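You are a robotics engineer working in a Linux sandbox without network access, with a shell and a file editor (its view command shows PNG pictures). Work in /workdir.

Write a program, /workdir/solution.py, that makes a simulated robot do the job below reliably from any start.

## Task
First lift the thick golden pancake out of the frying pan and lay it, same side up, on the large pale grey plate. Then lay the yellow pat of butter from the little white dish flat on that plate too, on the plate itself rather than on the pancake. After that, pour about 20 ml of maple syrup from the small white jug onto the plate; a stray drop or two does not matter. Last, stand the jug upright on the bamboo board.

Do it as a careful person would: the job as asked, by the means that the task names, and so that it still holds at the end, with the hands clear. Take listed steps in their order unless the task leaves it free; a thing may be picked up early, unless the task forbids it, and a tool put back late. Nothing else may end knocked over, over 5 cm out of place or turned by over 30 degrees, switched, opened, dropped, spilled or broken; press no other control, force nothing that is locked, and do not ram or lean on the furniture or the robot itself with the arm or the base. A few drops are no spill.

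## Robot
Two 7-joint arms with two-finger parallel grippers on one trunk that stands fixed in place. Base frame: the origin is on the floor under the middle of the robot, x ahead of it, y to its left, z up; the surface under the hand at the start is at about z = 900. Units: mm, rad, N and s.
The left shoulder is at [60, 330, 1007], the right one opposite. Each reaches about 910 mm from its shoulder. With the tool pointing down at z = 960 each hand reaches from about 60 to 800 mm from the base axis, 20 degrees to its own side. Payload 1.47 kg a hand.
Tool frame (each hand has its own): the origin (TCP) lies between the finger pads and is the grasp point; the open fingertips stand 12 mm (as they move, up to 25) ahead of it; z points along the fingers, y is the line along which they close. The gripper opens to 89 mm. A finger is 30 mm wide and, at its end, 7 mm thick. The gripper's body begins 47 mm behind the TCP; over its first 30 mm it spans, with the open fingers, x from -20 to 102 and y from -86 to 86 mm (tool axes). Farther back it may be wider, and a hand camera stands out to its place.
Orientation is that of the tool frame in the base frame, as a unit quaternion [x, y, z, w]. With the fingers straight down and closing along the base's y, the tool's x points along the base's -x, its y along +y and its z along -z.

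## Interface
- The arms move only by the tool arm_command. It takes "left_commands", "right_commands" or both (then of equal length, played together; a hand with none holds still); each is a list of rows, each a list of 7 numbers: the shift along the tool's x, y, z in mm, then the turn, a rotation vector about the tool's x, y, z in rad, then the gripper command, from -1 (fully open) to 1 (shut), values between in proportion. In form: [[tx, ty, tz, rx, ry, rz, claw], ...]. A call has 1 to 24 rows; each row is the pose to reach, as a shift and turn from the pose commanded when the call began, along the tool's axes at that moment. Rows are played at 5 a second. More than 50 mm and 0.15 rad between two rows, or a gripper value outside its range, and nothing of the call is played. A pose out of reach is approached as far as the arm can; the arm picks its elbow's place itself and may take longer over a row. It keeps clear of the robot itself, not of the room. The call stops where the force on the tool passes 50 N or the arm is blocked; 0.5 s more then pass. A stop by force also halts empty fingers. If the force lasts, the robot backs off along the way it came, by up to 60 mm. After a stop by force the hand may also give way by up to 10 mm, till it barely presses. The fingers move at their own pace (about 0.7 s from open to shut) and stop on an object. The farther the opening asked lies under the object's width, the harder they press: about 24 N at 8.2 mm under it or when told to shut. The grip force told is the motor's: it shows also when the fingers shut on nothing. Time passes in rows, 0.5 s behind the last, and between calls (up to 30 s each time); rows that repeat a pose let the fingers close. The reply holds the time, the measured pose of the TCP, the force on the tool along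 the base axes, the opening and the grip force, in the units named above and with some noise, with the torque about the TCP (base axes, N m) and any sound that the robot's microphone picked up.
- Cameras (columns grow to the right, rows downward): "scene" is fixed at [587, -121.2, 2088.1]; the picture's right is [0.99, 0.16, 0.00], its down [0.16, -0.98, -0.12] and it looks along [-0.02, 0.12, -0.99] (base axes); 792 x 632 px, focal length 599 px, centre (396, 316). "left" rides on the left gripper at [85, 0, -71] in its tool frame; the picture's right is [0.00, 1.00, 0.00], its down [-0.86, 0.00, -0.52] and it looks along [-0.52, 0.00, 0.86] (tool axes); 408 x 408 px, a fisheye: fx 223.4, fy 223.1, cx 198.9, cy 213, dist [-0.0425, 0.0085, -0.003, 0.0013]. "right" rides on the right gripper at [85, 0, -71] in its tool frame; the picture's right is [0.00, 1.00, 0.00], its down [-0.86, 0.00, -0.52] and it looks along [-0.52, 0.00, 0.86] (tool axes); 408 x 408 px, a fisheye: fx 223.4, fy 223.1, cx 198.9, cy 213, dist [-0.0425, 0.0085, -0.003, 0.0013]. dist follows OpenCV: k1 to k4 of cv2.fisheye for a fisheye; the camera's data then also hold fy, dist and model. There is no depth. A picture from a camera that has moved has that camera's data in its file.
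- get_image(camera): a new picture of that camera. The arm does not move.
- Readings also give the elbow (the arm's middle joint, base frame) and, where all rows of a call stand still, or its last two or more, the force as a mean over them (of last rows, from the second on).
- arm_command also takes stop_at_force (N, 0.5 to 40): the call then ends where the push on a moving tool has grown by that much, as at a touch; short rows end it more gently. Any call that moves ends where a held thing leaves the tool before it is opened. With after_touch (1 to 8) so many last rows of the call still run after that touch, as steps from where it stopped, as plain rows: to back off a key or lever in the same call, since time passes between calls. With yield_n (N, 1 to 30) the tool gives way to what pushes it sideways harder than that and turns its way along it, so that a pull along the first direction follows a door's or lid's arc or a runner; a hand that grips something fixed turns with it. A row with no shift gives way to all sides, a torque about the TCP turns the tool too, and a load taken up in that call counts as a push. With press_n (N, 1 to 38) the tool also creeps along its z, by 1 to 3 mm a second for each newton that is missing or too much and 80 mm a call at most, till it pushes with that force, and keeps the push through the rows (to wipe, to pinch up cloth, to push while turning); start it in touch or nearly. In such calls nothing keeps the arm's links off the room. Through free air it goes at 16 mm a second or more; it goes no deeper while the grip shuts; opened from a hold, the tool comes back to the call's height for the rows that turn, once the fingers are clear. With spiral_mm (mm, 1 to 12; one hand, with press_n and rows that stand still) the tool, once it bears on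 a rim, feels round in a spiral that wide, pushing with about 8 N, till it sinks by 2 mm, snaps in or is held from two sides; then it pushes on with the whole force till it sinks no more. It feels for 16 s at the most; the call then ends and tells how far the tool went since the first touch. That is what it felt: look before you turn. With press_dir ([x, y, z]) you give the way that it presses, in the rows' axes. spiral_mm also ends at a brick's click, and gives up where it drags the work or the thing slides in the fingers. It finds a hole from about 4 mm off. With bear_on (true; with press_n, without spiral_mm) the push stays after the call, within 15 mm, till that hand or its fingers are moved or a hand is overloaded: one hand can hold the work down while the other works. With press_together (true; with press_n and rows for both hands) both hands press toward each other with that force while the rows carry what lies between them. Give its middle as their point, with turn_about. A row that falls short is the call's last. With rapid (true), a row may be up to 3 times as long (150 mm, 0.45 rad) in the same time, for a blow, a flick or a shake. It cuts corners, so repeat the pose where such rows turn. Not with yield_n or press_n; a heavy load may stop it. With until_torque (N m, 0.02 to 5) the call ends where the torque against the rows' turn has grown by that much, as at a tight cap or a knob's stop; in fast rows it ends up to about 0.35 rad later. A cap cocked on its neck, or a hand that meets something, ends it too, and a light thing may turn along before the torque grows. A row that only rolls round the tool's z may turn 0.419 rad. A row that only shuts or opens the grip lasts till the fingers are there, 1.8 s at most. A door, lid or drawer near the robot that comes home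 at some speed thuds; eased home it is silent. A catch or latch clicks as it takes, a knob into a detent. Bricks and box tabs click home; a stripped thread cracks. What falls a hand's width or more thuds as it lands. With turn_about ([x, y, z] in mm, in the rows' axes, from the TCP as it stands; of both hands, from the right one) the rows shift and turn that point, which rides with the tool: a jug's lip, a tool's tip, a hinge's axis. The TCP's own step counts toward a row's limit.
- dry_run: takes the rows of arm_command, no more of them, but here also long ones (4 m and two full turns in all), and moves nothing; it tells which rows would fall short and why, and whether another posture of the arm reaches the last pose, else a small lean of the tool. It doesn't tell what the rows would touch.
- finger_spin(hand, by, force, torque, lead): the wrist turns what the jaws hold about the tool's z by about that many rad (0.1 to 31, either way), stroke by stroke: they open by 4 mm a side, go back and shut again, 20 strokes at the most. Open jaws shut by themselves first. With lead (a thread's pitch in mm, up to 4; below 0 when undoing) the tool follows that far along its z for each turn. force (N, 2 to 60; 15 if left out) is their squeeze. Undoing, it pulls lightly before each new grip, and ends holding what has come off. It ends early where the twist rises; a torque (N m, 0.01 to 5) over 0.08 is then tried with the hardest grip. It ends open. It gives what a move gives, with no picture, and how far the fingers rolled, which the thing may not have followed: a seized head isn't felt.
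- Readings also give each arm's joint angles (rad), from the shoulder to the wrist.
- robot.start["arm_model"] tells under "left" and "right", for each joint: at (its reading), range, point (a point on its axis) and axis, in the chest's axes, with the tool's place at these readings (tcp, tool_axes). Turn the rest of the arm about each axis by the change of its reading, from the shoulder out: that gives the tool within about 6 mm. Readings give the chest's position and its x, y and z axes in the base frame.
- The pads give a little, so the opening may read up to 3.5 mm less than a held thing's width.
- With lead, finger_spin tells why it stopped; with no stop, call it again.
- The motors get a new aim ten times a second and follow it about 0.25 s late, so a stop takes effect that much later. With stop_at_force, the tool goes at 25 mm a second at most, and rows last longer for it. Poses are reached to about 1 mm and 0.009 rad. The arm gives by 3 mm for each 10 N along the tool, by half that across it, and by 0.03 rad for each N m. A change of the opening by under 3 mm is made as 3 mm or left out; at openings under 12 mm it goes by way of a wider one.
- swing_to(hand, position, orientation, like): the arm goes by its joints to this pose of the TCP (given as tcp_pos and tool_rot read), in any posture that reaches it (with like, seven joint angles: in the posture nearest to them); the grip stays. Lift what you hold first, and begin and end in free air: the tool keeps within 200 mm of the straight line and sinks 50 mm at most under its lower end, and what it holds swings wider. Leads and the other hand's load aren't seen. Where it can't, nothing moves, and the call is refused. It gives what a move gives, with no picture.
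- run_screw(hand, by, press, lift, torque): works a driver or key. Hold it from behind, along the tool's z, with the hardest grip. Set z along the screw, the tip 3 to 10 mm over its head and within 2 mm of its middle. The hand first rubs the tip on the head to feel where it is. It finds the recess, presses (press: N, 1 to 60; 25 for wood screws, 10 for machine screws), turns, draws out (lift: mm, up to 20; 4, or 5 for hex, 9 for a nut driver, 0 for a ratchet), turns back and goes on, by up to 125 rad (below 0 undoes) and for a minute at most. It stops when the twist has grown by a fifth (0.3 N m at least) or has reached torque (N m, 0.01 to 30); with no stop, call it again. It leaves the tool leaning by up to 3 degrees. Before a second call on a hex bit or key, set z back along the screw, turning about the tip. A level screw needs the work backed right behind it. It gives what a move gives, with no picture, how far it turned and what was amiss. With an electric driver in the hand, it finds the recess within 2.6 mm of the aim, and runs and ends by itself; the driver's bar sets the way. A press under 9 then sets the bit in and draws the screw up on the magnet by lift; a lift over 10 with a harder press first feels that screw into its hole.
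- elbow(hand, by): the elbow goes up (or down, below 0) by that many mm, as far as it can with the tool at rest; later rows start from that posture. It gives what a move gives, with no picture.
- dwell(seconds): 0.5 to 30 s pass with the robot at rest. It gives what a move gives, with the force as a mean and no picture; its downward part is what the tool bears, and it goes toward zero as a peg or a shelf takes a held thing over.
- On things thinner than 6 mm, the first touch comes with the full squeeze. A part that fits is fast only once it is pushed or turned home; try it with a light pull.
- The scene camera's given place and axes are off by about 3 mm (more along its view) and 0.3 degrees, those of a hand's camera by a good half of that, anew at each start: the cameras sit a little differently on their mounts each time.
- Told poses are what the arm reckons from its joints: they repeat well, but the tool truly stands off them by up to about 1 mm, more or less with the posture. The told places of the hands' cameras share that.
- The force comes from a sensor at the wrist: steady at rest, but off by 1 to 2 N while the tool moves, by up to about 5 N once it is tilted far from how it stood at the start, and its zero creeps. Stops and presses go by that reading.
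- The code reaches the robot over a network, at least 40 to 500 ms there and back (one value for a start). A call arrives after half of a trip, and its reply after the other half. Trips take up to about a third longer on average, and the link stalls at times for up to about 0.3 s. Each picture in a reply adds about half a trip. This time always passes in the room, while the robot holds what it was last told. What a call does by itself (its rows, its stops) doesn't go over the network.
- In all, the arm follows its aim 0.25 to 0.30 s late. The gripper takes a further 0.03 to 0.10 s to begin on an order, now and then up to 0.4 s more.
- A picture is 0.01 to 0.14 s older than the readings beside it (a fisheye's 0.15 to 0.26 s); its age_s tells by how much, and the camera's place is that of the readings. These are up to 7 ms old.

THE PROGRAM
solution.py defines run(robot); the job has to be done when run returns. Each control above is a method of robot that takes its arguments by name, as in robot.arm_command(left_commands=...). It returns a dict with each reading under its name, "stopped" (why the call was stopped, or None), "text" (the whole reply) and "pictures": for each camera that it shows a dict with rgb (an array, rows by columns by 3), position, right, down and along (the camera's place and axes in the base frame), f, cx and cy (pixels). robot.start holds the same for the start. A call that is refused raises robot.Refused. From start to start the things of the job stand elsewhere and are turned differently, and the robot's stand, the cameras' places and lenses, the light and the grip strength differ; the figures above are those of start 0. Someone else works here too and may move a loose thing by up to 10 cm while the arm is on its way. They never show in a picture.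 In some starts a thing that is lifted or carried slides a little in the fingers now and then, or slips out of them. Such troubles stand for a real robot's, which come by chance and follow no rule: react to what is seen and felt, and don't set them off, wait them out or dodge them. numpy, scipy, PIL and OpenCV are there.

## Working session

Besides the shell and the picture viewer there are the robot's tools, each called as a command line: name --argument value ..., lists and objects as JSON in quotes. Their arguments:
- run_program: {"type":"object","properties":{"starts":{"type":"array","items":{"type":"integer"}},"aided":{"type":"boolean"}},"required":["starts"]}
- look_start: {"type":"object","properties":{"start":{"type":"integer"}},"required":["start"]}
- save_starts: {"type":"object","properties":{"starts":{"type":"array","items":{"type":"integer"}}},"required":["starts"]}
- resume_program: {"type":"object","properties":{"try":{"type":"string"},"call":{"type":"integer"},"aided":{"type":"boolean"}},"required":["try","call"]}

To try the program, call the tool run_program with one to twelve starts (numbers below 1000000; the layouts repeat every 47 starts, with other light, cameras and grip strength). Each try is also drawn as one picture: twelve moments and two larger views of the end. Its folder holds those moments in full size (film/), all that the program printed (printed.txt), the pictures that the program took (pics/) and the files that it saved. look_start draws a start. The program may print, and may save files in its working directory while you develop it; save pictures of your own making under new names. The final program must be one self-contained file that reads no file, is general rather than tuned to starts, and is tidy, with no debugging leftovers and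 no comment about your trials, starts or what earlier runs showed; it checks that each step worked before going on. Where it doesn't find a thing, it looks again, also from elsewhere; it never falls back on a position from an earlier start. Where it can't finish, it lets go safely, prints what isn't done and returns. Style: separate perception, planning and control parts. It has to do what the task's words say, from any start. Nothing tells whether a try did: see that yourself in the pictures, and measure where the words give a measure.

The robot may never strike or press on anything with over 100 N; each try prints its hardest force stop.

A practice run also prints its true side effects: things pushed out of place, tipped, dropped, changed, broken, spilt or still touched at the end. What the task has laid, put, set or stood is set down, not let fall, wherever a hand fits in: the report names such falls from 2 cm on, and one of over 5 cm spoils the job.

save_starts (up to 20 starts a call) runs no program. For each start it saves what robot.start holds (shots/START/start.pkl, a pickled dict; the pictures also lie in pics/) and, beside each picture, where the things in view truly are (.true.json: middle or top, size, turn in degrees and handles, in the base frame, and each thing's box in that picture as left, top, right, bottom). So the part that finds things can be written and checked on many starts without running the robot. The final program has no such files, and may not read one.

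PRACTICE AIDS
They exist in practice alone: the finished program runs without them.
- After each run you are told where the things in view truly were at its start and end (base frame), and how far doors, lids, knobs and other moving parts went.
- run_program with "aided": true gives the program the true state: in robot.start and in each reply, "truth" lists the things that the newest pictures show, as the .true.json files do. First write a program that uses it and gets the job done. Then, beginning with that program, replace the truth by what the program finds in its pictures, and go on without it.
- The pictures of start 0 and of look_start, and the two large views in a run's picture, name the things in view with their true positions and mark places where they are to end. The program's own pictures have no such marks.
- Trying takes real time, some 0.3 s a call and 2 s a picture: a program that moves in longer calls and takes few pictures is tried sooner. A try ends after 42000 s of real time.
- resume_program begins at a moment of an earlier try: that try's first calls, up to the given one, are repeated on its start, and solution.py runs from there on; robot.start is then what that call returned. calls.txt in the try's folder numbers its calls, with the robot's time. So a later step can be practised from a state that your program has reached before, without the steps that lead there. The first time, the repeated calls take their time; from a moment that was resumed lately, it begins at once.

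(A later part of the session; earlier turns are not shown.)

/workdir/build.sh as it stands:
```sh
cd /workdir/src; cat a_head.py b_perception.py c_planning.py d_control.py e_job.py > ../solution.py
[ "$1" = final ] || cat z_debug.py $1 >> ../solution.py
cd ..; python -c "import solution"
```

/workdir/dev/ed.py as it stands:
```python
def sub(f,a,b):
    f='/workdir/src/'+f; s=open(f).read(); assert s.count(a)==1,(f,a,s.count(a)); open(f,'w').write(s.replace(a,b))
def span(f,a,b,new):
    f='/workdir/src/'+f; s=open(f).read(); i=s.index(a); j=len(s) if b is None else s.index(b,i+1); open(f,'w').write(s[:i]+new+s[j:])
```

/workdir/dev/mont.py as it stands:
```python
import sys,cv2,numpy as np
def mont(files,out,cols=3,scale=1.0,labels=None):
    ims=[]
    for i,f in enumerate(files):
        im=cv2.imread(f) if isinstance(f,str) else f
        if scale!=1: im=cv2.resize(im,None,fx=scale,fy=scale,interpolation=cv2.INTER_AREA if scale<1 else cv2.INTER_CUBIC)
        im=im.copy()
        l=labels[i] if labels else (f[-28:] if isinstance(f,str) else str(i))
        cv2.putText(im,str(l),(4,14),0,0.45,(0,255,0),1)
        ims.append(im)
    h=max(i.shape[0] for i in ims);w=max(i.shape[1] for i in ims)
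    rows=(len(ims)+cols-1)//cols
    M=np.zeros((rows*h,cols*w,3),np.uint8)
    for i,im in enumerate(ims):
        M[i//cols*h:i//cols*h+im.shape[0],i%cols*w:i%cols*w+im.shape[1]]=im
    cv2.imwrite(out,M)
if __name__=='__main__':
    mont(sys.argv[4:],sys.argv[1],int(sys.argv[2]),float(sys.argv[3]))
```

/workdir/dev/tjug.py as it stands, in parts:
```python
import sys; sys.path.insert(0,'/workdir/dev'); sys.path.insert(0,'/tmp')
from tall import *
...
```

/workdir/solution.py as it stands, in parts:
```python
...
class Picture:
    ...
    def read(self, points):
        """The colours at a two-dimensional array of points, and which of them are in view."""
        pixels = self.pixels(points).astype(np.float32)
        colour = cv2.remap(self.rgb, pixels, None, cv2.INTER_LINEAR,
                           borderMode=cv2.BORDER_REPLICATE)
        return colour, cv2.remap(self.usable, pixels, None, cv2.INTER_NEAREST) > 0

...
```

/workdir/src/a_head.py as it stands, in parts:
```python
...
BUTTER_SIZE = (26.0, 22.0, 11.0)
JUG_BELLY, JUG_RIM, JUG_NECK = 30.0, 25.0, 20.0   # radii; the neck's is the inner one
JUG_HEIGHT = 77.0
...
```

run_program --starts '[369563,188176,444002,712554,80631,105954,891168,591913,128702,413452,641097,90816]'

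```text
start 369563: the program ran to its end; ended at 190 s after 121 calls; force stops 0; side effects: none; picture: runs/058_start369563/film.png
truly, at the start (base frame, mm): golden pancake middle [749.0, 359.0, 960.0]; serving plate middle [350.0, 107.0, 912.0], turned 177.0 degrees; butter pat middle [370.0, 350.0, 914.0]; syrup jug middle [318.0, -138.0, 940.0], turned 47.0 degrees; bamboo board top [662.0, -160.0, 918.0], turned -90.0 degrees; butter dish middle [370.0, 350.0, 910.0], turned -90.0 degrees; front right knob middle [577.0, 365.0, 916.0], turned to 0.0 degrees (shut 0.0, open 160.0); back right knob middle [577.0, 445.0, 916.0], turned to 0.0 degrees (shut 0.0, open 160.0); top kitchen unit drawer middle [497.0, -92.0, 778.0], slid to 0.0 (shut 0.0, open 475.0)
truly, at the end (base frame, mm): golden pancake middle [392.0, 125.0, 922.0]; serving plate middle [350.0, 107.0, 912.0], turned 177.0 degrees; butter pat middle [308.0, 144.0, 912.0]; syrup jug middle [644.0, -130.0, 958.0], turned -161.0 degrees; bamboo board top [662.0, -160.0, 918.0], turned -90.0 degrees; butter dish middle [370.0, 350.0, 910.0], turned -90.0 degrees; back left knob middle [577.0, 525.0, 916.0], turned to 0.0 degrees (shut 0.0, open 160.0); small dark pancake middle [592.0, -528.0, 929.0]; back right knob middle [577.0, 445.0, 916.0], turned to 0.0 degrees (shut 0.0, open 160.0); front left knob middle [577.0, 605.0, 916.0], turned to 0.0 degrees (shut 0.0, open 160.0); front right knob middle [577.0, 365.0, 916.0], turned to 0.0 degrees (shut 0.0, open 160.0); oven temperature dial middle [237.0, 315.0, 806.0], turned to 0.0 degrees (shut 0.0, open 260.0)
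truly, parts that move: front right knob turns from 0 (shut) to 160 (open) degrees: 0 at the start, 0 to 0 on the way, 0 at the end; back right knob turns from 0 (shut) to 160 (open) degrees: 0 at the start, 0 to 0 on the way, 0 at the end; top kitchen unit drawer slides from 0 (shut) to 475 (open) mm: 0 at the start, 0 to 0 on the way, 0 at the end; back left knob turns from 0 (shut) to 160 (open) degrees: 0 at the start, 0 to 0 on the way, 0 at the end; front left knob turns from 0 (shut) to 160 (open) degrees: 0 at the start, 0 to 0 on the way, 0 at the end; oven mode dial turns from 0 (shut) to 270 (open) degrees: 0 at the start, 0 to 0 on the way, 0 at the end; oven temperature dial turns from 0 (shut) to 260 (open) degrees: 0 at the start, 0 to 0 on the way, 0 at the end; second kitchen unit drawer slides from 0 (shut) to 475 (open) mm: 0 at the start, 0 to 0 on the way, 0 at the end
Poured about 20 ml of syrup.
All done.

start 188176: the program ran to its end; ended at 186 s after 123 calls; force stops 0; side effects: none; picture: runs/058_start188176/film.png
truly, at the start (base frame, mm): golden pancake middle [799.0, 309.0, 960.0]; serving plate middle [410.0, 88.0, 912.0], turned -87.0 degrees; butter pat middle [420.0, 300.0, 914.0]; syrup jug middle [376.0, -160.0, 940.0], turned 17.0 degrees; bamboo board top [712.0, -210.0, 918.0], turned -90.0 degrees; butter dish middle [420.0, 300.0, 910.0], turned -90.0 degrees; oven temperature dial middle [287.0, 265.0, 806.0], turned to 0.0 degrees (shut 0.0, open 260.0); front right knob middle [627.0, 315.0, 916.0], turned to 0.0 degrees (shut 0.0, open 160.0)
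truly, at the end (base frame, mm): golden pancake middle [453.0, 106.0, 922.0]; serving plate middle [410.0, 88.0, 912.0], turned -87.0 degrees; butter pat middle [370.0, 128.0, 912.0]; syrup jug middle [698.0, -165.0, 958.0], turned -164.0 degrees; bamboo board top [712.0, -210.0, 918.0], turned -90.0 degrees; butter dish middle [420.0, 300.0, 910.0], turned -90.0 degrees; oven mode dial middle [287.0, 605.0, 806.0], turned to 0.0 degrees (shut 0.0, open 270.0); back left knob middle [627.0, 475.0, 916.0], turned to 0.0 degrees (shut 0.0, open 160.0); front left knob middle [627.0, 555.0, 916.0], turned to 0.0 degrees (shut 0.0, open 160.0); small dark pancake middle [642.0, -578.0, 929.0]; back right knob middle [627.0, 395.0, 916.0], turned to 0.0 degrees (shut 0.0, open 160.0)
truly, parts that move: oven temperature dial turns from 0 (shut) to 260 (open) degrees: 0 at the start, 0 to 0 on the way, 0 at the end; front right knob turns from 0 (shut) to 160 (open) degrees: 0 at the start, 0 to 0 on the way, 0 at the end; oven mode dial turns from 0 (shut) to 270 (open) degrees: 0 at the start, 0 to 0 on the way, 0 at the end; back left knob turns from 0 (shut) to 160 (open) degrees: 0 at the start, 0 to 0 on the way, 0 at the end; front left knob turns from 0 (shut) to 160 (open) degrees: 0 at the start, 0 to 0 on the way, 0 at the end; back right knob turns from 0 (shut) to 160 (open) degrees: 0 at the start, 0 to 0 on the way, 0 at the end; top kitchen unit drawer slides from 0 (shut) to 475 (open) mm: 0 at the start, 0 to 0 on the way, 0 at the end; second kitchen unit drawer slides from 0 (shut) to 475 (open) mm: 0 at the start, 0 to 0 on the way, 0 at the end
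Poured about 20 ml of syrup.
All done.

start 444002: the program ran to its end; ended at 194 s after 124 calls; force stops 0; side effects: none; picture: runs/058_start444002/film.png
truly, at the start (base frame, mm): golden pancake middle [749.0, 409.0, 960.0]; serving plate middle [390.0, 200.0, 912.0], turned -90.0 degrees; butter pat middle [370.0, 400.0, 914.0]; syrup jug middle [364.0, -13.0, 940.0], turned -52.0 degrees; bamboo board top [662.0, -110.0, 918.0], turned -90.0 degrees; butter dish middle [370.0, 400.0, 910.0], turned -90.0 degrees; top kitchen unit drawer middle [497.0, -42.0, 778.0], slid to 0.0 (shut 0.0, open 475.0); front right knob middle [577.0, 415.0, 916.0], turned to 0.0 degrees (shut 0.0, open 160.0)
truly, at the end (base frame, mm): golden pancake middle [433.0, 217.0, 922.0]; serving plate middle [390.0, 200.0, 912.0], turned -90.0 degrees; butter pat middle [346.0, 242.0, 912.0]; syrup jug middle [650.0, -83.0, 958.0], turned -150.0 degrees; bamboo board top [662.0, -110.0, 918.0], turned -90.0 degrees; butter dish middle [370.0, 400.0, 910.0], turned -90.0 degrees; back right knob middle [577.0, 495.0, 916.0], turned to 0.0 degrees (shut 0.0, open 160.0); small dark pancake middle [592.0, -478.0, 929.0]; back left knob middle [577.0, 575.0, 916.0], turned to 0.0 degrees (shut 0.0, open 160.0); front right knob middle [577.0, 415.0, 916.0], turned to 0.0 degrees (shut 0.0, open 160.0); front left knob middle [577.0, 655.0, 916.0], turned to 0.0 degrees (shut 0.0, open 160.0)
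truly, parts that move: top kitchen unit drawer slides from 0 (shut) to 475 (open) mm: 0 at the start, 0 to 0 on the way, 0 at the end; front right knob turns from 0 (shut) to 160 (open) degrees: 0 at the start, 0 to 0 on the way, 0 at the end; back right knob turns from 0 (shut) to 160 (open) degrees: 0 at the start, 0 to 0 on the way, 0 at the end; back left knob turns from 0 (shut) to 160 (open) degrees: 0 at the start, 0 to 0 on the way, 0 at the end; oven temperature dial turns from 0 (shut) to 260 (open) degrees: 0 at the start, 0 to 0 on the way, 0 at the end; front left knob turns from 0 (shut) to 160 (open) degrees: 0 at the start, 0 to 0 on the way, 0 at the end; oven mode dial turns from 0 (shut) to 270 (open) degrees: 0 at the start, 0 to 0 on the way, 0 at the end; second kitchen unit drawer slides from 0 (shut) to 475 (open) mm: 0 at the start, 0 to 0 on the way, 0 at the end
Poured about 19 ml of syrup.
All done.

start 712554: the program ran to its end; ended at 182 s after 117 calls; force stops 0; side effects: none; picture: runs/058_start712554/film.png
truly, at the start (base frame, mm): golden pancake middle [749.0, 309.0, 960.0]; serving plate middle [382.0, 68.0, 912.0], turned 0.0 degrees; butter pat middle [370.0, 300.0, 914.0]; syrup jug middle [362.0, -241.0, 940.0], turned -32.0 degrees; bamboo board top [662.0, -210.0, 918.0], turned -90.0 degrees; butter dish middle [370.0, 300.0, 910.0], turned -90.0 degrees; bamboo board middle [662.0, -210.0, 909.0], turned -90.0 degrees; fork middle [650.0, -252.0, 929.0], turned -2.0 degrees; top kitchen unit drawer middle [497.0, -142.0, 778.0], slid to 0.0 (shut 0.0, open 475.0)
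truly, at the end (base frame, mm): golden pancake middle [425.0, 84.0, 922.0]; serving plate middle [382.0, 68.0, 912.0], turned 0.0 degrees; butter pat middle [339.0, 110.0, 912.0]; syrup jug middle [637.0, -178.0, 958.0], turned -162.0 degrees; bamboo board top [662.0, -210.0, 918.0], turned -90.0 degrees; butter dish middle [370.0, 300.0, 910.0], turned -90.0 degrees; back left knob middle [577.0, 475.0, 916.0], turned to 0.0 degrees (shut 0.0, open 160.0); front left knob middle [577.0, 555.0, 916.0], turned to 0.0 degrees (shut 0.0, open 160.0); small dark pancake middle [592.0, -578.0, 929.0]; back right knob middle [577.0, 395.0, 916.0], turned to 0.0 degrees (shut 0.0, open 160.0); front right knob middle [577.0, 315.0, 916.0], turned to 0.0 degrees (shut 0.0, open 160.0)
truly, parts that move: top kitchen unit drawer slides from 0 (shut) to 475 (open) mm: 0 at the start, 0 to 0 on the way, 0 at the end; back left knob turns from 0 (shut) to 160 (open) degrees: 0 at the start, 0 to 0 on the way, 0 at the end; front left knob turns from 0 (shut) to 160 (open) degrees: 0 at the start, 0 to 0 on the way, 0 at the end; back right knob turns from 0 (shut) to 160 (open) degrees: 0 at the start, 0 to 0 on the way, 0 at the end; oven mode dial turns from 0 (shut) to 270 (open) degrees: 0 at the start, 0 to 0 on the way, 0 at the end; front right knob turns from 0 (shut) to 160 (open) degrees: 0 at the start, 0 to 0 on the way, 0 at the end; oven temperature dial turns from 0 (shut) to 260 (open) degrees: 0 at the start, 0 to 0 on the way, 0 at the end
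Poured about 20 ml of syrup.
All done.

start 80631: the program ran to its end; ended at 200 s after 121 calls; force stops 0; side effects: none; picture: runs/058_start80631/film.png
truly, at the start (base frame, mm): golden pancake middle [749.0, 309.0, 960.0]; serving plate middle [375.0, 90.0, 912.0], turned 3.0 degrees; butter pat middle [370.0, 300.0, 914.0]; syrup jug middle [382.0, -240.0, 940.0], turned 156.0 degrees; bamboo board top [662.0, -210.0, 918.0], turned -90.0 degrees; butter dish middle [370.0, 300.0, 910.0], turned -90.0 degrees; front right knob middle [577.0, 315.0, 916.0], turned to 0.0 degrees (shut 0.0, open 160.0); oven temperature dial middle [237.0, 265.0, 806.0], turned to 0.0 degrees (shut 0.0, open 260.0); back right knob middle [577.0, 395.0, 916.0], turned to 0.0 degrees (shut 0.0, open 160.0)
truly, at the end (base frame, mm): golden pancake middle [418.0, 106.0, 922.0]; serving plate middle [375.0, 90.0, 912.0], turned 3.0 degrees; butter pat middle [332.0, 131.0, 912.0]; syrup jug middle [642.0, -170.0, 958.0], turned -170.0 degrees; bamboo board top [662.0, -210.0, 918.0], turned -90.0 degrees; butter dish middle [370.0, 300.0, 910.0], turned -90.0 degrees; back left knob middle [577.0, 475.0, 916.0], turned to 0.0 degrees (shut 0.0, open 160.0); front left knob middle [577.0, 555.0, 916.0], turned to 0.0 degrees (shut 0.0, open 160.0); small dark pancake middle [592.0, -578.0, 929.0]; back right knob middle [577.0, 395.0, 916.0], turned to 0.0 degrees (shut 0.0, open 160.0); front right knob middle [577.0, 315.0, 916.0], turned to 0.0 degrees (shut 0.0, open 160.0)
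truly, parts that move: front right knob turns from 0 (shut) to 160 (open) degrees: 0 at the start, 0 to 0 on the way, 0 at the end; oven temperature dial turns from 0 (shut) to 260 (open) degrees: 0 at the start, 0 to 0 on the way, 0 at the end; back right knob turns from 0 (shut) to 160 (open) degrees: 0 at the start, 0 to 0 on the way, 0 at the end; back left knob turns from 0 (shut) to 160 (open) degrees: 0 at the start, 0 to 0 on the way, 0 at the end; front left knob turns from 0 (shut) to 160 (open) degrees: 0 at the start, 0 to 0 on the way, 0 at the end; oven mode dial turns from 0 (shut) to 270 (open) degrees: 0 at the start, 0 to 0 on the way, 0 at the end; top kitchen unit drawer slides from 0 (shut) to 475 (open) mm: 0 at the start, 0 to 0 on the way, 0 at the end; second kitchen unit drawer slides from 0 (shut) to 475 (open) mm: 0 at the start, 0 to 0 on the way, 0 at the end
Poured about 21 ml of syrup.
All done.

start 105954: the program ran to its end; ended at 182 s after 119 calls; force stops 0; side effects: none; picture: runs/058_start105954/film.png
truly, at the start (base frame, mm): golden pancake middle [799.0, 359.0, 960.0]; serving plate middle [440.0, 150.0, 912.0], turned -90.0 degrees; butter pat middle [420.0, 350.0, 914.0]; syrup jug middle [455.0, -231.0, 940.0], turned 92.0 degrees; bamboo board top [712.0, -160.0, 918.0], turned -90.0 degrees; butter dish middle [420.0, 350.0, 910.0], turned -90.0 degrees
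truly, at the end (base frame, mm): golden pancake middle [484.0, 167.0, 922.0]; serving plate middle [440.0, 150.0, 912.0], turned -90.0 degrees; butter pat middle [398.0, 191.0, 912.0]; syrup jug middle [697.0, -130.0, 958.0], turned -162.0 degrees; bamboo board top [712.0, -160.0, 918.0], turned -90.0 degrees; butter dish middle [420.0, 350.0, 910.0], turned -90.0 degrees; oven mode dial middle [287.0, 655.0, 806.0], turned to 0.0 degrees (shut 0.0, open 270.0); back left knob middle [627.0, 525.0, 916.0], turned to 0.0 degrees (shut 0.0, open 160.0); oven temperature dial middle [287.0, 315.0, 806.0], turned to 0.0 degrees (shut 0.0, open 260.0); back right knob middle [627.0, 445.0, 916.0], turned to 0.0 degrees (shut 0.0, open 160.0); small dark pancake middle [642.0, -528.0, 929.0]; front left knob middle [627.0, 605.0, 916.0], turned to 0.0 degrees (shut 0.0, open 160.0)
truly, parts that move: oven mode dial turns from 0 (shut) to 270 (open) degrees: 0 at the start, 0 to 0 on the way, 0 at the end; back left knob turns from 0 (shut) to 160 (open) degrees: 0 at the start, 0 to 0 on the way, 0 at the end; oven temperature dial turns from 0 (shut) to 260 (open) degrees: 0 at the start, 0 to 0 on the way, 0 at the end; back right knob turns from 0 (shut) to 160 (open) degrees: 0 at the start, 0 to 0 on the way, 0 at the end; front left knob turns from 0 (shut) to 160 (open) degrees: 0 at the start, 0 to 0 on the way, 0 at the end; front right knob turns from 0 (shut) to 160 (open) degrees: 0 at the start, 0 to 0 on the way, 0 at the end; top kitchen unit drawer slides from 0 (shut) to 475 (open) mm: 0 at the start, 0 to 0 on the way, 0 at the end
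Poured about 20 ml of syrup.
All done.

start 891168: the program ran to its end; ended at 182 s after 124 calls; force stops 0; side effects: none; picture: runs/058_start891168/film.png
truly, at the start (base frame, mm): golden pancake middle [799.0, 359.0, 960.0]; serving plate middle [440.0, 150.0, 912.0], turned -90.0 degrees; butter pat middle [420.0, 350.0, 914.0]; syrup jug middle [420.0, -37.0, 940.0], turned -50.0 degrees; bamboo board top [712.0, -160.0, 918.0], turned -90.0 degrees; butter dish middle [420.0, 350.0, 910.0], turned -90.0 degrees; oven temperature dial middle [287.0, 315.0, 806.0], turned to 0.0 degrees (shut 0.0, open 260.0)
truly, at the end (base frame, mm): golden pancake middle [482.0, 165.0, 922.0]; serving plate middle [440.0, 150.0, 912.0], turned -90.0 degrees; butter pat middle [400.0, 191.0, 912.0]; syrup jug middle [706.0, -112.0, 958.0], turned -152.0 degrees; bamboo board top [712.0, -160.0, 918.0], turned -90.0 degrees; butter dish middle [420.0, 350.0, 910.0], turned -90.0 degrees; back left knob middle [627.0, 525.0, 916.0], turned to 0.0 degrees (shut 0.0, open 160.0); oven temperature dial middle [287.0, 315.0, 806.0], turned to 0.0 degrees (shut 0.0, open 260.0); small dark pancake middle [642.0, -528.0, 929.0]; back right knob middle [627.0, 445.0, 916.0], turned to 0.0 degrees (shut 0.0, open 160.0); front left knob middle [627.0, 605.0, 916.0], turned to 0.0 degrees (shut 0.0, open 160.0)
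truly, parts that move: oven temperature dial turns from 0 (shut) to 260 (open) degrees: 0 at the start, 0 to 0 on the way, 0 at the end; oven mode dial turns from 0 (shut) to 270 (open) degrees: 0 at the start, 0 to 0 on the way, 0 at the end; back left knob turns from 0 (shut) to 160 (open) degrees: 0 at the start, 0 to 0 on the way, 0 at the end; back right knob turns from 0 (shut) to 160 (open) degrees: 0 at the start, 0 to 0 on the way, 0 at the end; front left knob turns from 0 (shut) to 160 (open) degrees: 0 at the start, 0 to 0 on the way, 0 at the end; front right knob turns from 0 (shut) to 160 (open) degrees: 0 at the start, 0 to 0 on the way, 0 at the end; top kitchen unit drawer slides from 0 (shut) to 475 (open) mm: 0 at the start, 0 to 0 on the way, 0 at the end; second kitchen unit drawer slides from 0 (shut) to 475 (open) mm: 0 at the start, 0 to 0 on the way, 0 at the end
Poured about 20 ml of syrup.
All done.

start 591913: the program ran to its end; ended at 198 s after 112 calls; force stops 0; side effects: none; picture: runs/058_start591913/film.png
truly, at the start (base frame, mm): golden pancake middle [799.0, 359.0, 960.0]; serving plate middle [440.0, 150.0, 912.0], turned -90.0 degrees; butter pat middle [420.0, 350.0, 914.0]; syrup jug middle [372.0, -37.0, 940.0], turned -30.0 degrees; bamboo board top [712.0, -160.0, 918.0], turned -90.0 degrees; butter dish middle [420.0, 350.0, 910.0], turned -90.0 degrees
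truly, at the end (base frame, mm): golden pancake middle [481.0, 164.0, 922.0]; serving plate middle [440.0, 150.0, 912.0], turned -90.0 degrees; butter pat middle [391.0, 178.0, 912.0]; syrup jug middle [691.0, -125.0, 958.0], turned -162.0 degrees; bamboo board top [712.0, -160.0, 918.0], turned -90.0 degrees; butter dish middle [420.0, 350.0, 910.0], turned -90.0 degrees; back left knob middle [627.0, 525.0, 916.0], turned to 0.0 degrees (shut 0.0, open 160.0); oven temperature dial middle [287.0, 315.0, 806.0], turned to 0.0 degrees (shut 0.0, open 260.0); back right knob middle [627.0, 445.0, 916.0], turned to 0.0 degrees (shut 0.0, open 160.0); small dark pancake middle [642.0, -528.0, 929.0]; front left knob middle [627.0, 605.0, 916.0], turned to 0.0 degrees (shut 0.0, open 160.0)
truly, parts that move: oven mode dial turns from 0 (shut) to 270 (open) degrees: 0 at the start, 0 to 0 on the way, 0 at the end; back left knob turns from 0 (shut) to 160 (open) degrees: 0 at the start, 0 to 0 on the way, 0 at the end; oven temperature dial turns from 0 (shut) to 260 (open) degrees: 0 at the start, 0 to 0 on the way, 0 at the end; back right knob turns from 0 (shut) to 160 (open) degrees: 0 at the start, 0 to 0 on the way, 0 at the end; front left knob turns from 0 (shut) to 160 (open) degrees: 0 at the start, 0 to 0 on the way, 0 at the end; front right knob turns from 0 (shut) to 160 (open) degrees: 0 at the start, 0 to 0 on the way, 0 at the end; top kitchen unit drawer slides from 0 (shut) to 475 (open) mm: 0 at the start, 0 to 0 on the way, 0 at the end; second kitchen unit drawer slides from 0 (shut) to 475 (open) mm: 0 at the start, 0 to 0 on the way, 0 at the end
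Poured about 19 ml of syrup.
All done.

start 128702: the program ran to its end; ended at 187 s after 119 calls; force stops 0; side effects: none; picture: runs/058_start128702/film.png
truly, at the start (base frame, mm): golden pancake middle [799.0, 359.0, 960.0]; serving plate middle [440.0, 150.0, 912.0], turned -90.0 degrees; butter pat middle [420.0, 350.0, 914.0]; syrup jug middle [455.0, -231.0, 940.0], turned 92.0 degrees; bamboo board top [712.0, -160.0, 918.0], turned -90.0 degrees; butter dish middle [420.0, 350.0, 910.0], turned -90.0 degrees; top kitchen unit drawer middle [547.0, -92.0, 778.0], slid to 0.0 (shut 0.0, open 475.0); bamboo board middle [712.0, -160.0, 909.0], turned -90.0 degrees; fork middle [700.0, -202.0, 929.0], turned -2.0 degrees
truly, at the end (base frame, mm): golden pancake middle [482.0, 164.0, 922.0]; serving plate middle [440.0, 150.0, 912.0], turned -90.0 degrees; butter pat middle [401.0, 192.0, 912.0]; syrup jug middle [693.0, -130.0, 958.0], turned -163.0 degrees; bamboo board top [712.0, -160.0, 918.0], turned -90.0 degrees; butter dish middle [420.0, 350.0, 910.0], turned -90.0 degrees; back left knob middle [627.0, 525.0, 916.0], turned to 0.0 degrees (shut 0.0, open 160.0); oven temperature dial middle [287.0, 315.0, 806.0], turned to 0.0 degrees (shut 0.0, open 260.0); back right knob middle [627.0, 445.0, 916.0], turned to 0.0 degrees (shut 0.0, open 160.0); small dark pancake middle [642.0, -528.0, 929.0]; front left knob middle [627.0, 605.0, 916.0], turned to 0.0 degrees (shut 0.0, open 160.0)
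truly, parts that move: top kitchen unit drawer slides from 0 (shut) to 475 (open) mm: 0 at the start, 0 to 0 on the way, 0 at the end; oven mode dial turns from 0 (shut) to 270 (open) degrees: 0 at the start, 0 to 0 on the way, 0 at the end; back left knob turns from 0 (shut) to 160 (open) degrees: 0 at the start, 0 to 0 on the way, 0 at the end; oven temperature dial turns from 0 (shut) to 260 (open) degrees: 0 at the start, 0 to 0 on the way, 0 at the end; back right knob turns from 0 (shut) to 160 (open) degrees: 0 at the start, 0 to 0 on the way, 0 at the end; front left knob turns from 0 (shut) to 160 (open) degrees: 0 at the start, 0 to 0 on the way, 0 at the end; front right knob turns from 0 (shut) to 160 (open) degrees: 0 at the start, 0 to 0 on the way, 0 at the end
Poured about 19 ml of syrup.
All done.

start 413452: the program ran to its end; ended at 181 s after 121 calls; force stops 0; side effects: none; picture: runs/058_start413452/film.png
truly, at the start (base frame, mm): golden pancake middle [749.0, 409.0, 960.0]; serving plate middle [390.0, 200.0, 912.0], turned -90.0 degrees; butter pat middle [370.0, 400.0, 914.0]; syrup jug middle [364.0, -13.0, 940.0], turned -52.0 degrees; bamboo board top [662.0, -110.0, 918.0], turned -90.0 degrees; top kitchen unit drawer middle [497.0, -42.0, 778.0], slid to 0.0 (shut 0.0, open 475.0); butter dish middle [370.0, 400.0, 910.0], turned -90.0 degrees; bamboo board middle [662.0, -110.0, 909.0], turned -90.0 degrees; fork middle [650.0, -152.0, 929.0], turned -2.0 degrees
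truly, at the end (base frame, mm): golden pancake middle [433.0, 218.0, 922.0]; serving plate middle [390.0, 200.0, 912.0], turned -90.0 degrees; butter pat middle [352.0, 240.0, 912.0]; syrup jug middle [651.0, -76.0, 958.0], turned -153.0 degrees; bamboo board top [662.0, -110.0, 918.0], turned -90.0 degrees; butter dish middle [370.0, 400.0, 910.0], turned -90.0 degrees; back right knob middle [577.0, 495.0, 916.0], turned to 0.0 degrees (shut 0.0, open 160.0); small dark pancake middle [592.0, -478.0, 929.0]; back left knob middle [577.0, 575.0, 916.0], turned to 0.0 degrees (shut 0.0, open 160.0); front right knob middle [577.0, 415.0, 916.0], turned to 0.0 degrees (shut 0.0, open 160.0); oven temperature dial middle [237.0, 365.0, 806.0], turned to 0.0 degrees (shut 0.0, open 260.0); front left knob middle [577.0, 655.0, 916.0], turned to 0.0 degrees (shut 0.0, open 160.0)
truly, parts that move: top kitchen unit drawer slides from 0 (shut) to 475 (open) mm: 0 at the start, 0 to 0 on the way, 0 at the end; back right knob turns from 0 (shut) to 160 (open) degrees: 0 at the start, 0 to 0 on the way, 0 at the end; back left knob turns from 0 (shut) to 160 (open) degrees: 0 at the start, 0 to 0 on the way, 0 at the end; front right knob turns from 0 (shut) to 160 (open) degrees: 0 at the start, 0 to 0 on the way, 0 at the end; oven temperature dial turns from 0 (shut) to 260 (open) degrees: 0 at the start, 0 to 0 on the way, 0 at the end; front left knob turns from 0 (shut) to 160 (open) degrees: 0 at the start, 0 to 0 on the way, 0 at the end; oven mode dial turns from 0 (shut) to 270 (open) degrees: 0 at the start, 0 to 0 on the way, 0 at the end; second kitchen unit drawer slides from 0 (shut) to 475 (open) mm: 0 at the start, 0 to 0 on the way, 0 at the end
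Poured about 20 ml of syrup.
All done.

start 641097: the program ran to its end; ended at 174 s after 123 calls; force stops 0; side effects: none; picture: runs/058_start641097/film.png
truly, at the start (base frame, mm): golden pancake middle [749.0, 359.0, 960.0]; serving plate middle [358.0, 144.0, 912.0], turned 78.0 degrees; butter pat middle [370.0, 350.0, 914.0]; syrup jug middle [300.0, -183.0, 940.0], turned -145.0 degrees; bamboo board top [662.0, -160.0, 918.0], turned -90.0 degrees; butter dish middle [370.0, 350.0, 910.0], turned -90.0 degrees; oven temperature dial middle [237.0, 315.0, 806.0], turned to 0.0 degrees (shut 0.0, open 260.0); front right knob middle [577.0, 365.0, 916.0], turned to 0.0 degrees (shut 0.0, open 160.0); top kitchen unit drawer middle [497.0, -92.0, 778.0], slid to 0.0 (shut 0.0, open 475.0); back right knob middle [577.0, 445.0, 916.0], turned to 0.0 degrees (shut 0.0, open 160.0)
truly, at the end (base frame, mm): golden pancake middle [400.0, 160.0, 922.0]; serving plate middle [358.0, 144.0, 912.0], turned 78.0 degrees; butter pat middle [316.0, 182.0, 912.0]; syrup jug middle [636.0, -130.0, 958.0], turned -162.0 degrees; bamboo board top [662.0, -160.0, 918.0], turned -90.0 degrees; butter dish middle [370.0, 350.0, 910.0], turned -90.0 degrees; back left knob middle [577.0, 525.0, 916.0], turned to 0.0 degrees (shut 0.0, open 160.0); small dark pancake middle [592.0, -528.0, 929.0]; back right knob middle [577.0, 445.0, 916.0], turned to 0.0 degrees (shut 0.0, open 160.0); front left knob middle [577.0, 605.0, 916.0], turned to 0.0 degrees (shut 0.0, open 160.0); front right knob middle [577.0, 365.0, 916.0], turned to 0.0 degrees (shut 0.0, open 160.0); oven mode dial middle [237.0, 655.0, 806.0], turned to 0.0 degrees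 (shut 0.0, open 270.0); oven temperature dial middle [237.0, 315.0, 806.0], turned to 0.0 degrees (shut 0.0, open 260.0)
truly, parts that move: oven temperature dial turns from 0 (shut) to 260 (open) degrees: 0 at the start, 0 to 0 on the way, 0 at the end; front right knob turns from 0 (shut) to 160 (open) degrees: 0 at the start, 0 to 0 on the way, 0 at the end; top kitchen unit drawer slides from 0 (shut) to 475 (open) mm: 0 at the start, 0 to 0 on the way, 0 at the end; back right knob turns from 0 (shut) to 160 (open) degrees: 0 at the start, 0 to 0 on the way, 0 at the end; back left knob turns from 0 (shut) to 160 (open) degrees: 0 at the start, 0 to 0 on the way, 0 at the end; front left knob turns from 0 (shut) to 160 (open) degrees: 0 at the start, 0 to 0 on the way, 0 at the end; oven mode dial turns from 0 (shut) to 270 (open) degrees: 0 at the start, 0 to 0 on the way, 0 at the end; second kitchen unit drawer slides from 0 (shut) to 475 (open) mm: 0 at the start, 0 to 0 on the way, 0 at the end
Poured about 21 ml of syrup.
All done.

start 90816: the program ran to its end; ended at 203 s after 138 calls; force stops 0; side effects: none; picture: runs/058_start90816/film.png
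truly, at the start (base frame, mm): golden pancake middle [749.0, 309.0, 960.0]; serving plate middle [390.0, 100.0, 912.0], turned -90.0 degrees; butter pat middle [370.0, 300.0, 914.0]; syrup jug middle [345.0, -119.0, 940.0], turned -44.0 degrees; bamboo board top [662.0, -210.0, 918.0], turned -90.0 degrees; butter dish middle [370.0, 300.0, 910.0], turned -90.0 degrees; front right knob middle [577.0, 315.0, 916.0], turned to 0.0 degrees (shut 0.0, open 160.0); oven temperature dial middle [237.0, 265.0, 806.0], turned to 0.0 degrees (shut 0.0, open 260.0); back right knob middle [577.0, 395.0, 916.0], turned to 0.0 degrees (shut 0.0, open 160.0); top kitchen unit drawer middle [497.0, -142.0, 778.0], slid to 0.0 (shut 0.0, open 475.0)
truly, at the end (base frame, mm): golden pancake middle [434.0, 117.0, 922.0]; serving plate middle [390.0, 100.0, 912.0], turned -90.0 degrees; butter pat middle [348.0, 141.0, 912.0]; syrup jug middle [641.0, -175.0, 958.0], turned -163.0 degrees; bamboo board top [662.0, -210.0, 918.0], turned -90.0 degrees; butter dish middle [370.0, 300.0, 910.0], turned -90.0 degrees; back left knob middle [577.0, 475.0, 916.0], turned to 0.0 degrees (shut 0.0, open 160.0); front left knob middle [577.0, 555.0, 916.0], turned to 0.0 degrees (shut 0.0, open 160.0); small dark pancake middle [592.0, -578.0, 929.0]; back right knob middle [577.0, 395.0, 916.0], turned to 0.0 degrees (shut 0.0, open 160.0); oven mode dial middle [237.0, 605.0, 806.0], turned to 0.0 degrees (shut 0.0, open 270.0); front right knob middle [577.0, 315.0, 916.0], turned to 0.0 degrees (shut 0.0, open 160.0)
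truly, parts that move: front right knob turns from 0 (shut) to 160 (open) degrees: 0 at the start, 0 to 0 on the way, 0 at the end; oven temperature dial turns from 0 (shut) to 260 (open) degrees: 0 at the start, 0 to 0 on the way, 0 at the end; back right knob turns from 0 (shut) to 160 (open) degrees: 0 at the start, 0 to 0 on the way, 0 at the end; top kitchen unit drawer slides from 0 (shut) to 475 (open) mm: 0 at the start, 0 to 0 on the way, 0 at the end; back left knob turns from 0 (shut) to 160 (open) degrees: 0 at the start, 0 to 0 on the way, 0 at the end; front left knob turns from 0 (shut) to 160 (open) degrees: 0 at the start, 0 to 0 on the way, 0 at the end; oven mode dial turns from 0 (shut) to 270 (open) degrees: 0 at the start, 0 to 0 on the way, 0 at the end; second kitchen unit drawer slides from 0 (shut) to 475 (open) mm: 0 at the start, 0 to 0 on the way, 0 at the end
Could not pour the syrup at this attempt: the load slipped
Poured about 19 ml of syrup.
All done.
```

```bash
cd /workdir; cmp solution.py /tmp/sol_058.py && cmp solution.py runs/058_start90816/solution.py && echo same; python - <<'E'
import sys,glob; sys.path.insert(0,'dev')
from mont import *
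ds=sorted(glob.glob('runs/058_*')); ims=[cv2.imread(sorted(glob.glob(d+'/film/*.png'))[-1]) for d in ds]; print(ims[0].shape)
mont(ims,'/tmp/m.png',4,440/ims[0].shape[1],[d[14:] for d in ds])
E
```

```text
same
(400, 640, 3)
```

View /tmp/m.png

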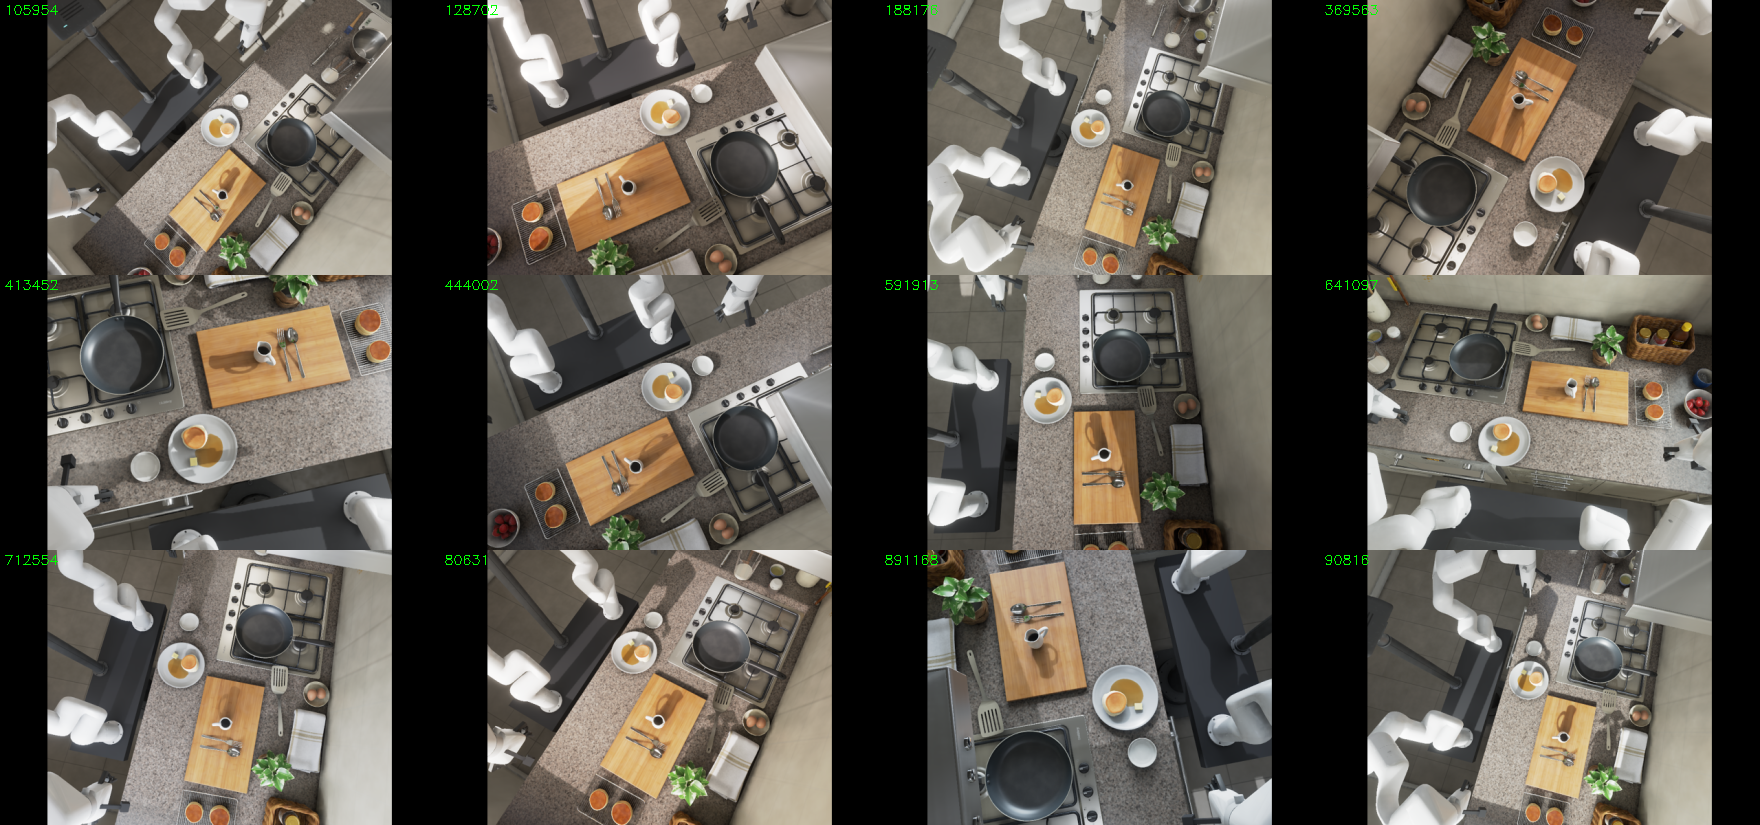

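```bash
cd /workdir; python - <<'E'
import ast,re,tokenize
src=open('solution.py').read(); t=ast.parse(src)
names=[n.name for n in ast.walk(t) if isinstance(n,(ast.FunctionDef,ast.ClassDef))]
names+=[x.id for n in t.body if isinstance(n,ast.Assign) for g in n.targets for x in ast.walk(g) if isinstance(x,ast.Name)]
names+=[a.asname or a.name for n in t.body if isinstance(n,(ast.Import,ast.ImportFrom)) for a in n.names]
print('unused:',[n for n in names if len(re.findall(r'\b'+n+r'\b',src))<2])
E
grep -n -i -E "truth|trial|debug|start [0-9]|earlier|todo|open\(|imwrite|\.save" solution.py; grep -n "print(" solution.py; cat runs/058_start90816/printed.txt; cat runs/058_*/printed.txt | sort | uniq -c
```

```text
unused: ['JUG_NECK']
216:    trials = np.array(list(product(xy[0] + shifts, xy[1] + shifts, yaws)))
220:        trials = trials[np.argmax(score(trials))] + around * step * share
221:    scores = score(trials)
222:    return trials[np.argmax(scores)], float(scores.max())
1186:        print(f"Poured about {meter.poured:.0f} ml of syrup.")
1269:                print(f"Could not {name} at this attempt: {setback}")
1288:        print("Not done: " + "; ".join(step[0] for step in steps) if steps else "All done.")
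Could not pour the syrup at this attempt: the load slipped
Poured about 19 ml of syrup.
All done.
     12 All done.
      1 Could not pour the syrup at this attempt: the load slipped
      4 Poured about 19 ml of syrup.
      6 Poured about 20 ml of syrup.
      2 Poured about 21 ml of syrup.
```

```bash
cd /workdir; python - <<'E'
import sys; sys.path.insert(0,'/workdir/dev')
from ed import *
sub('a_head.py',"JUG_BELLY, JUG_RIM, JUG_NECK = 30.0, 25.0, 20.0   # radii; the neck's is the inner one","JUG_BELLY, JUG_RIM = 30.0, 25.0              # radii")
E
bash build.sh final; diff solution.py /tmp/sol_058.py; cp solution.py /tmp/sol_059.py; python -c "
import random; random.seed(8); s=[x for x in random.sample(range(30000,999999),14) if x%47!=36][:10]; print(s,[x%47 for x in s])"
```

```text
41c41
< JUG_BELLY, JUG_RIM = 30.0, 25.0              # radii
---
> JUG_BELLY, JUG_RIM, JUG_NECK = 30.0, 25.0, 20.0   # radii; the neck's is the inner one
[267718, 418404, 423603, 162467, 232497, 769054, 75905, 119323, 173490, 289460] [6, 10, 39, 35, 35, 40, 0, 37, 13, 34]
```

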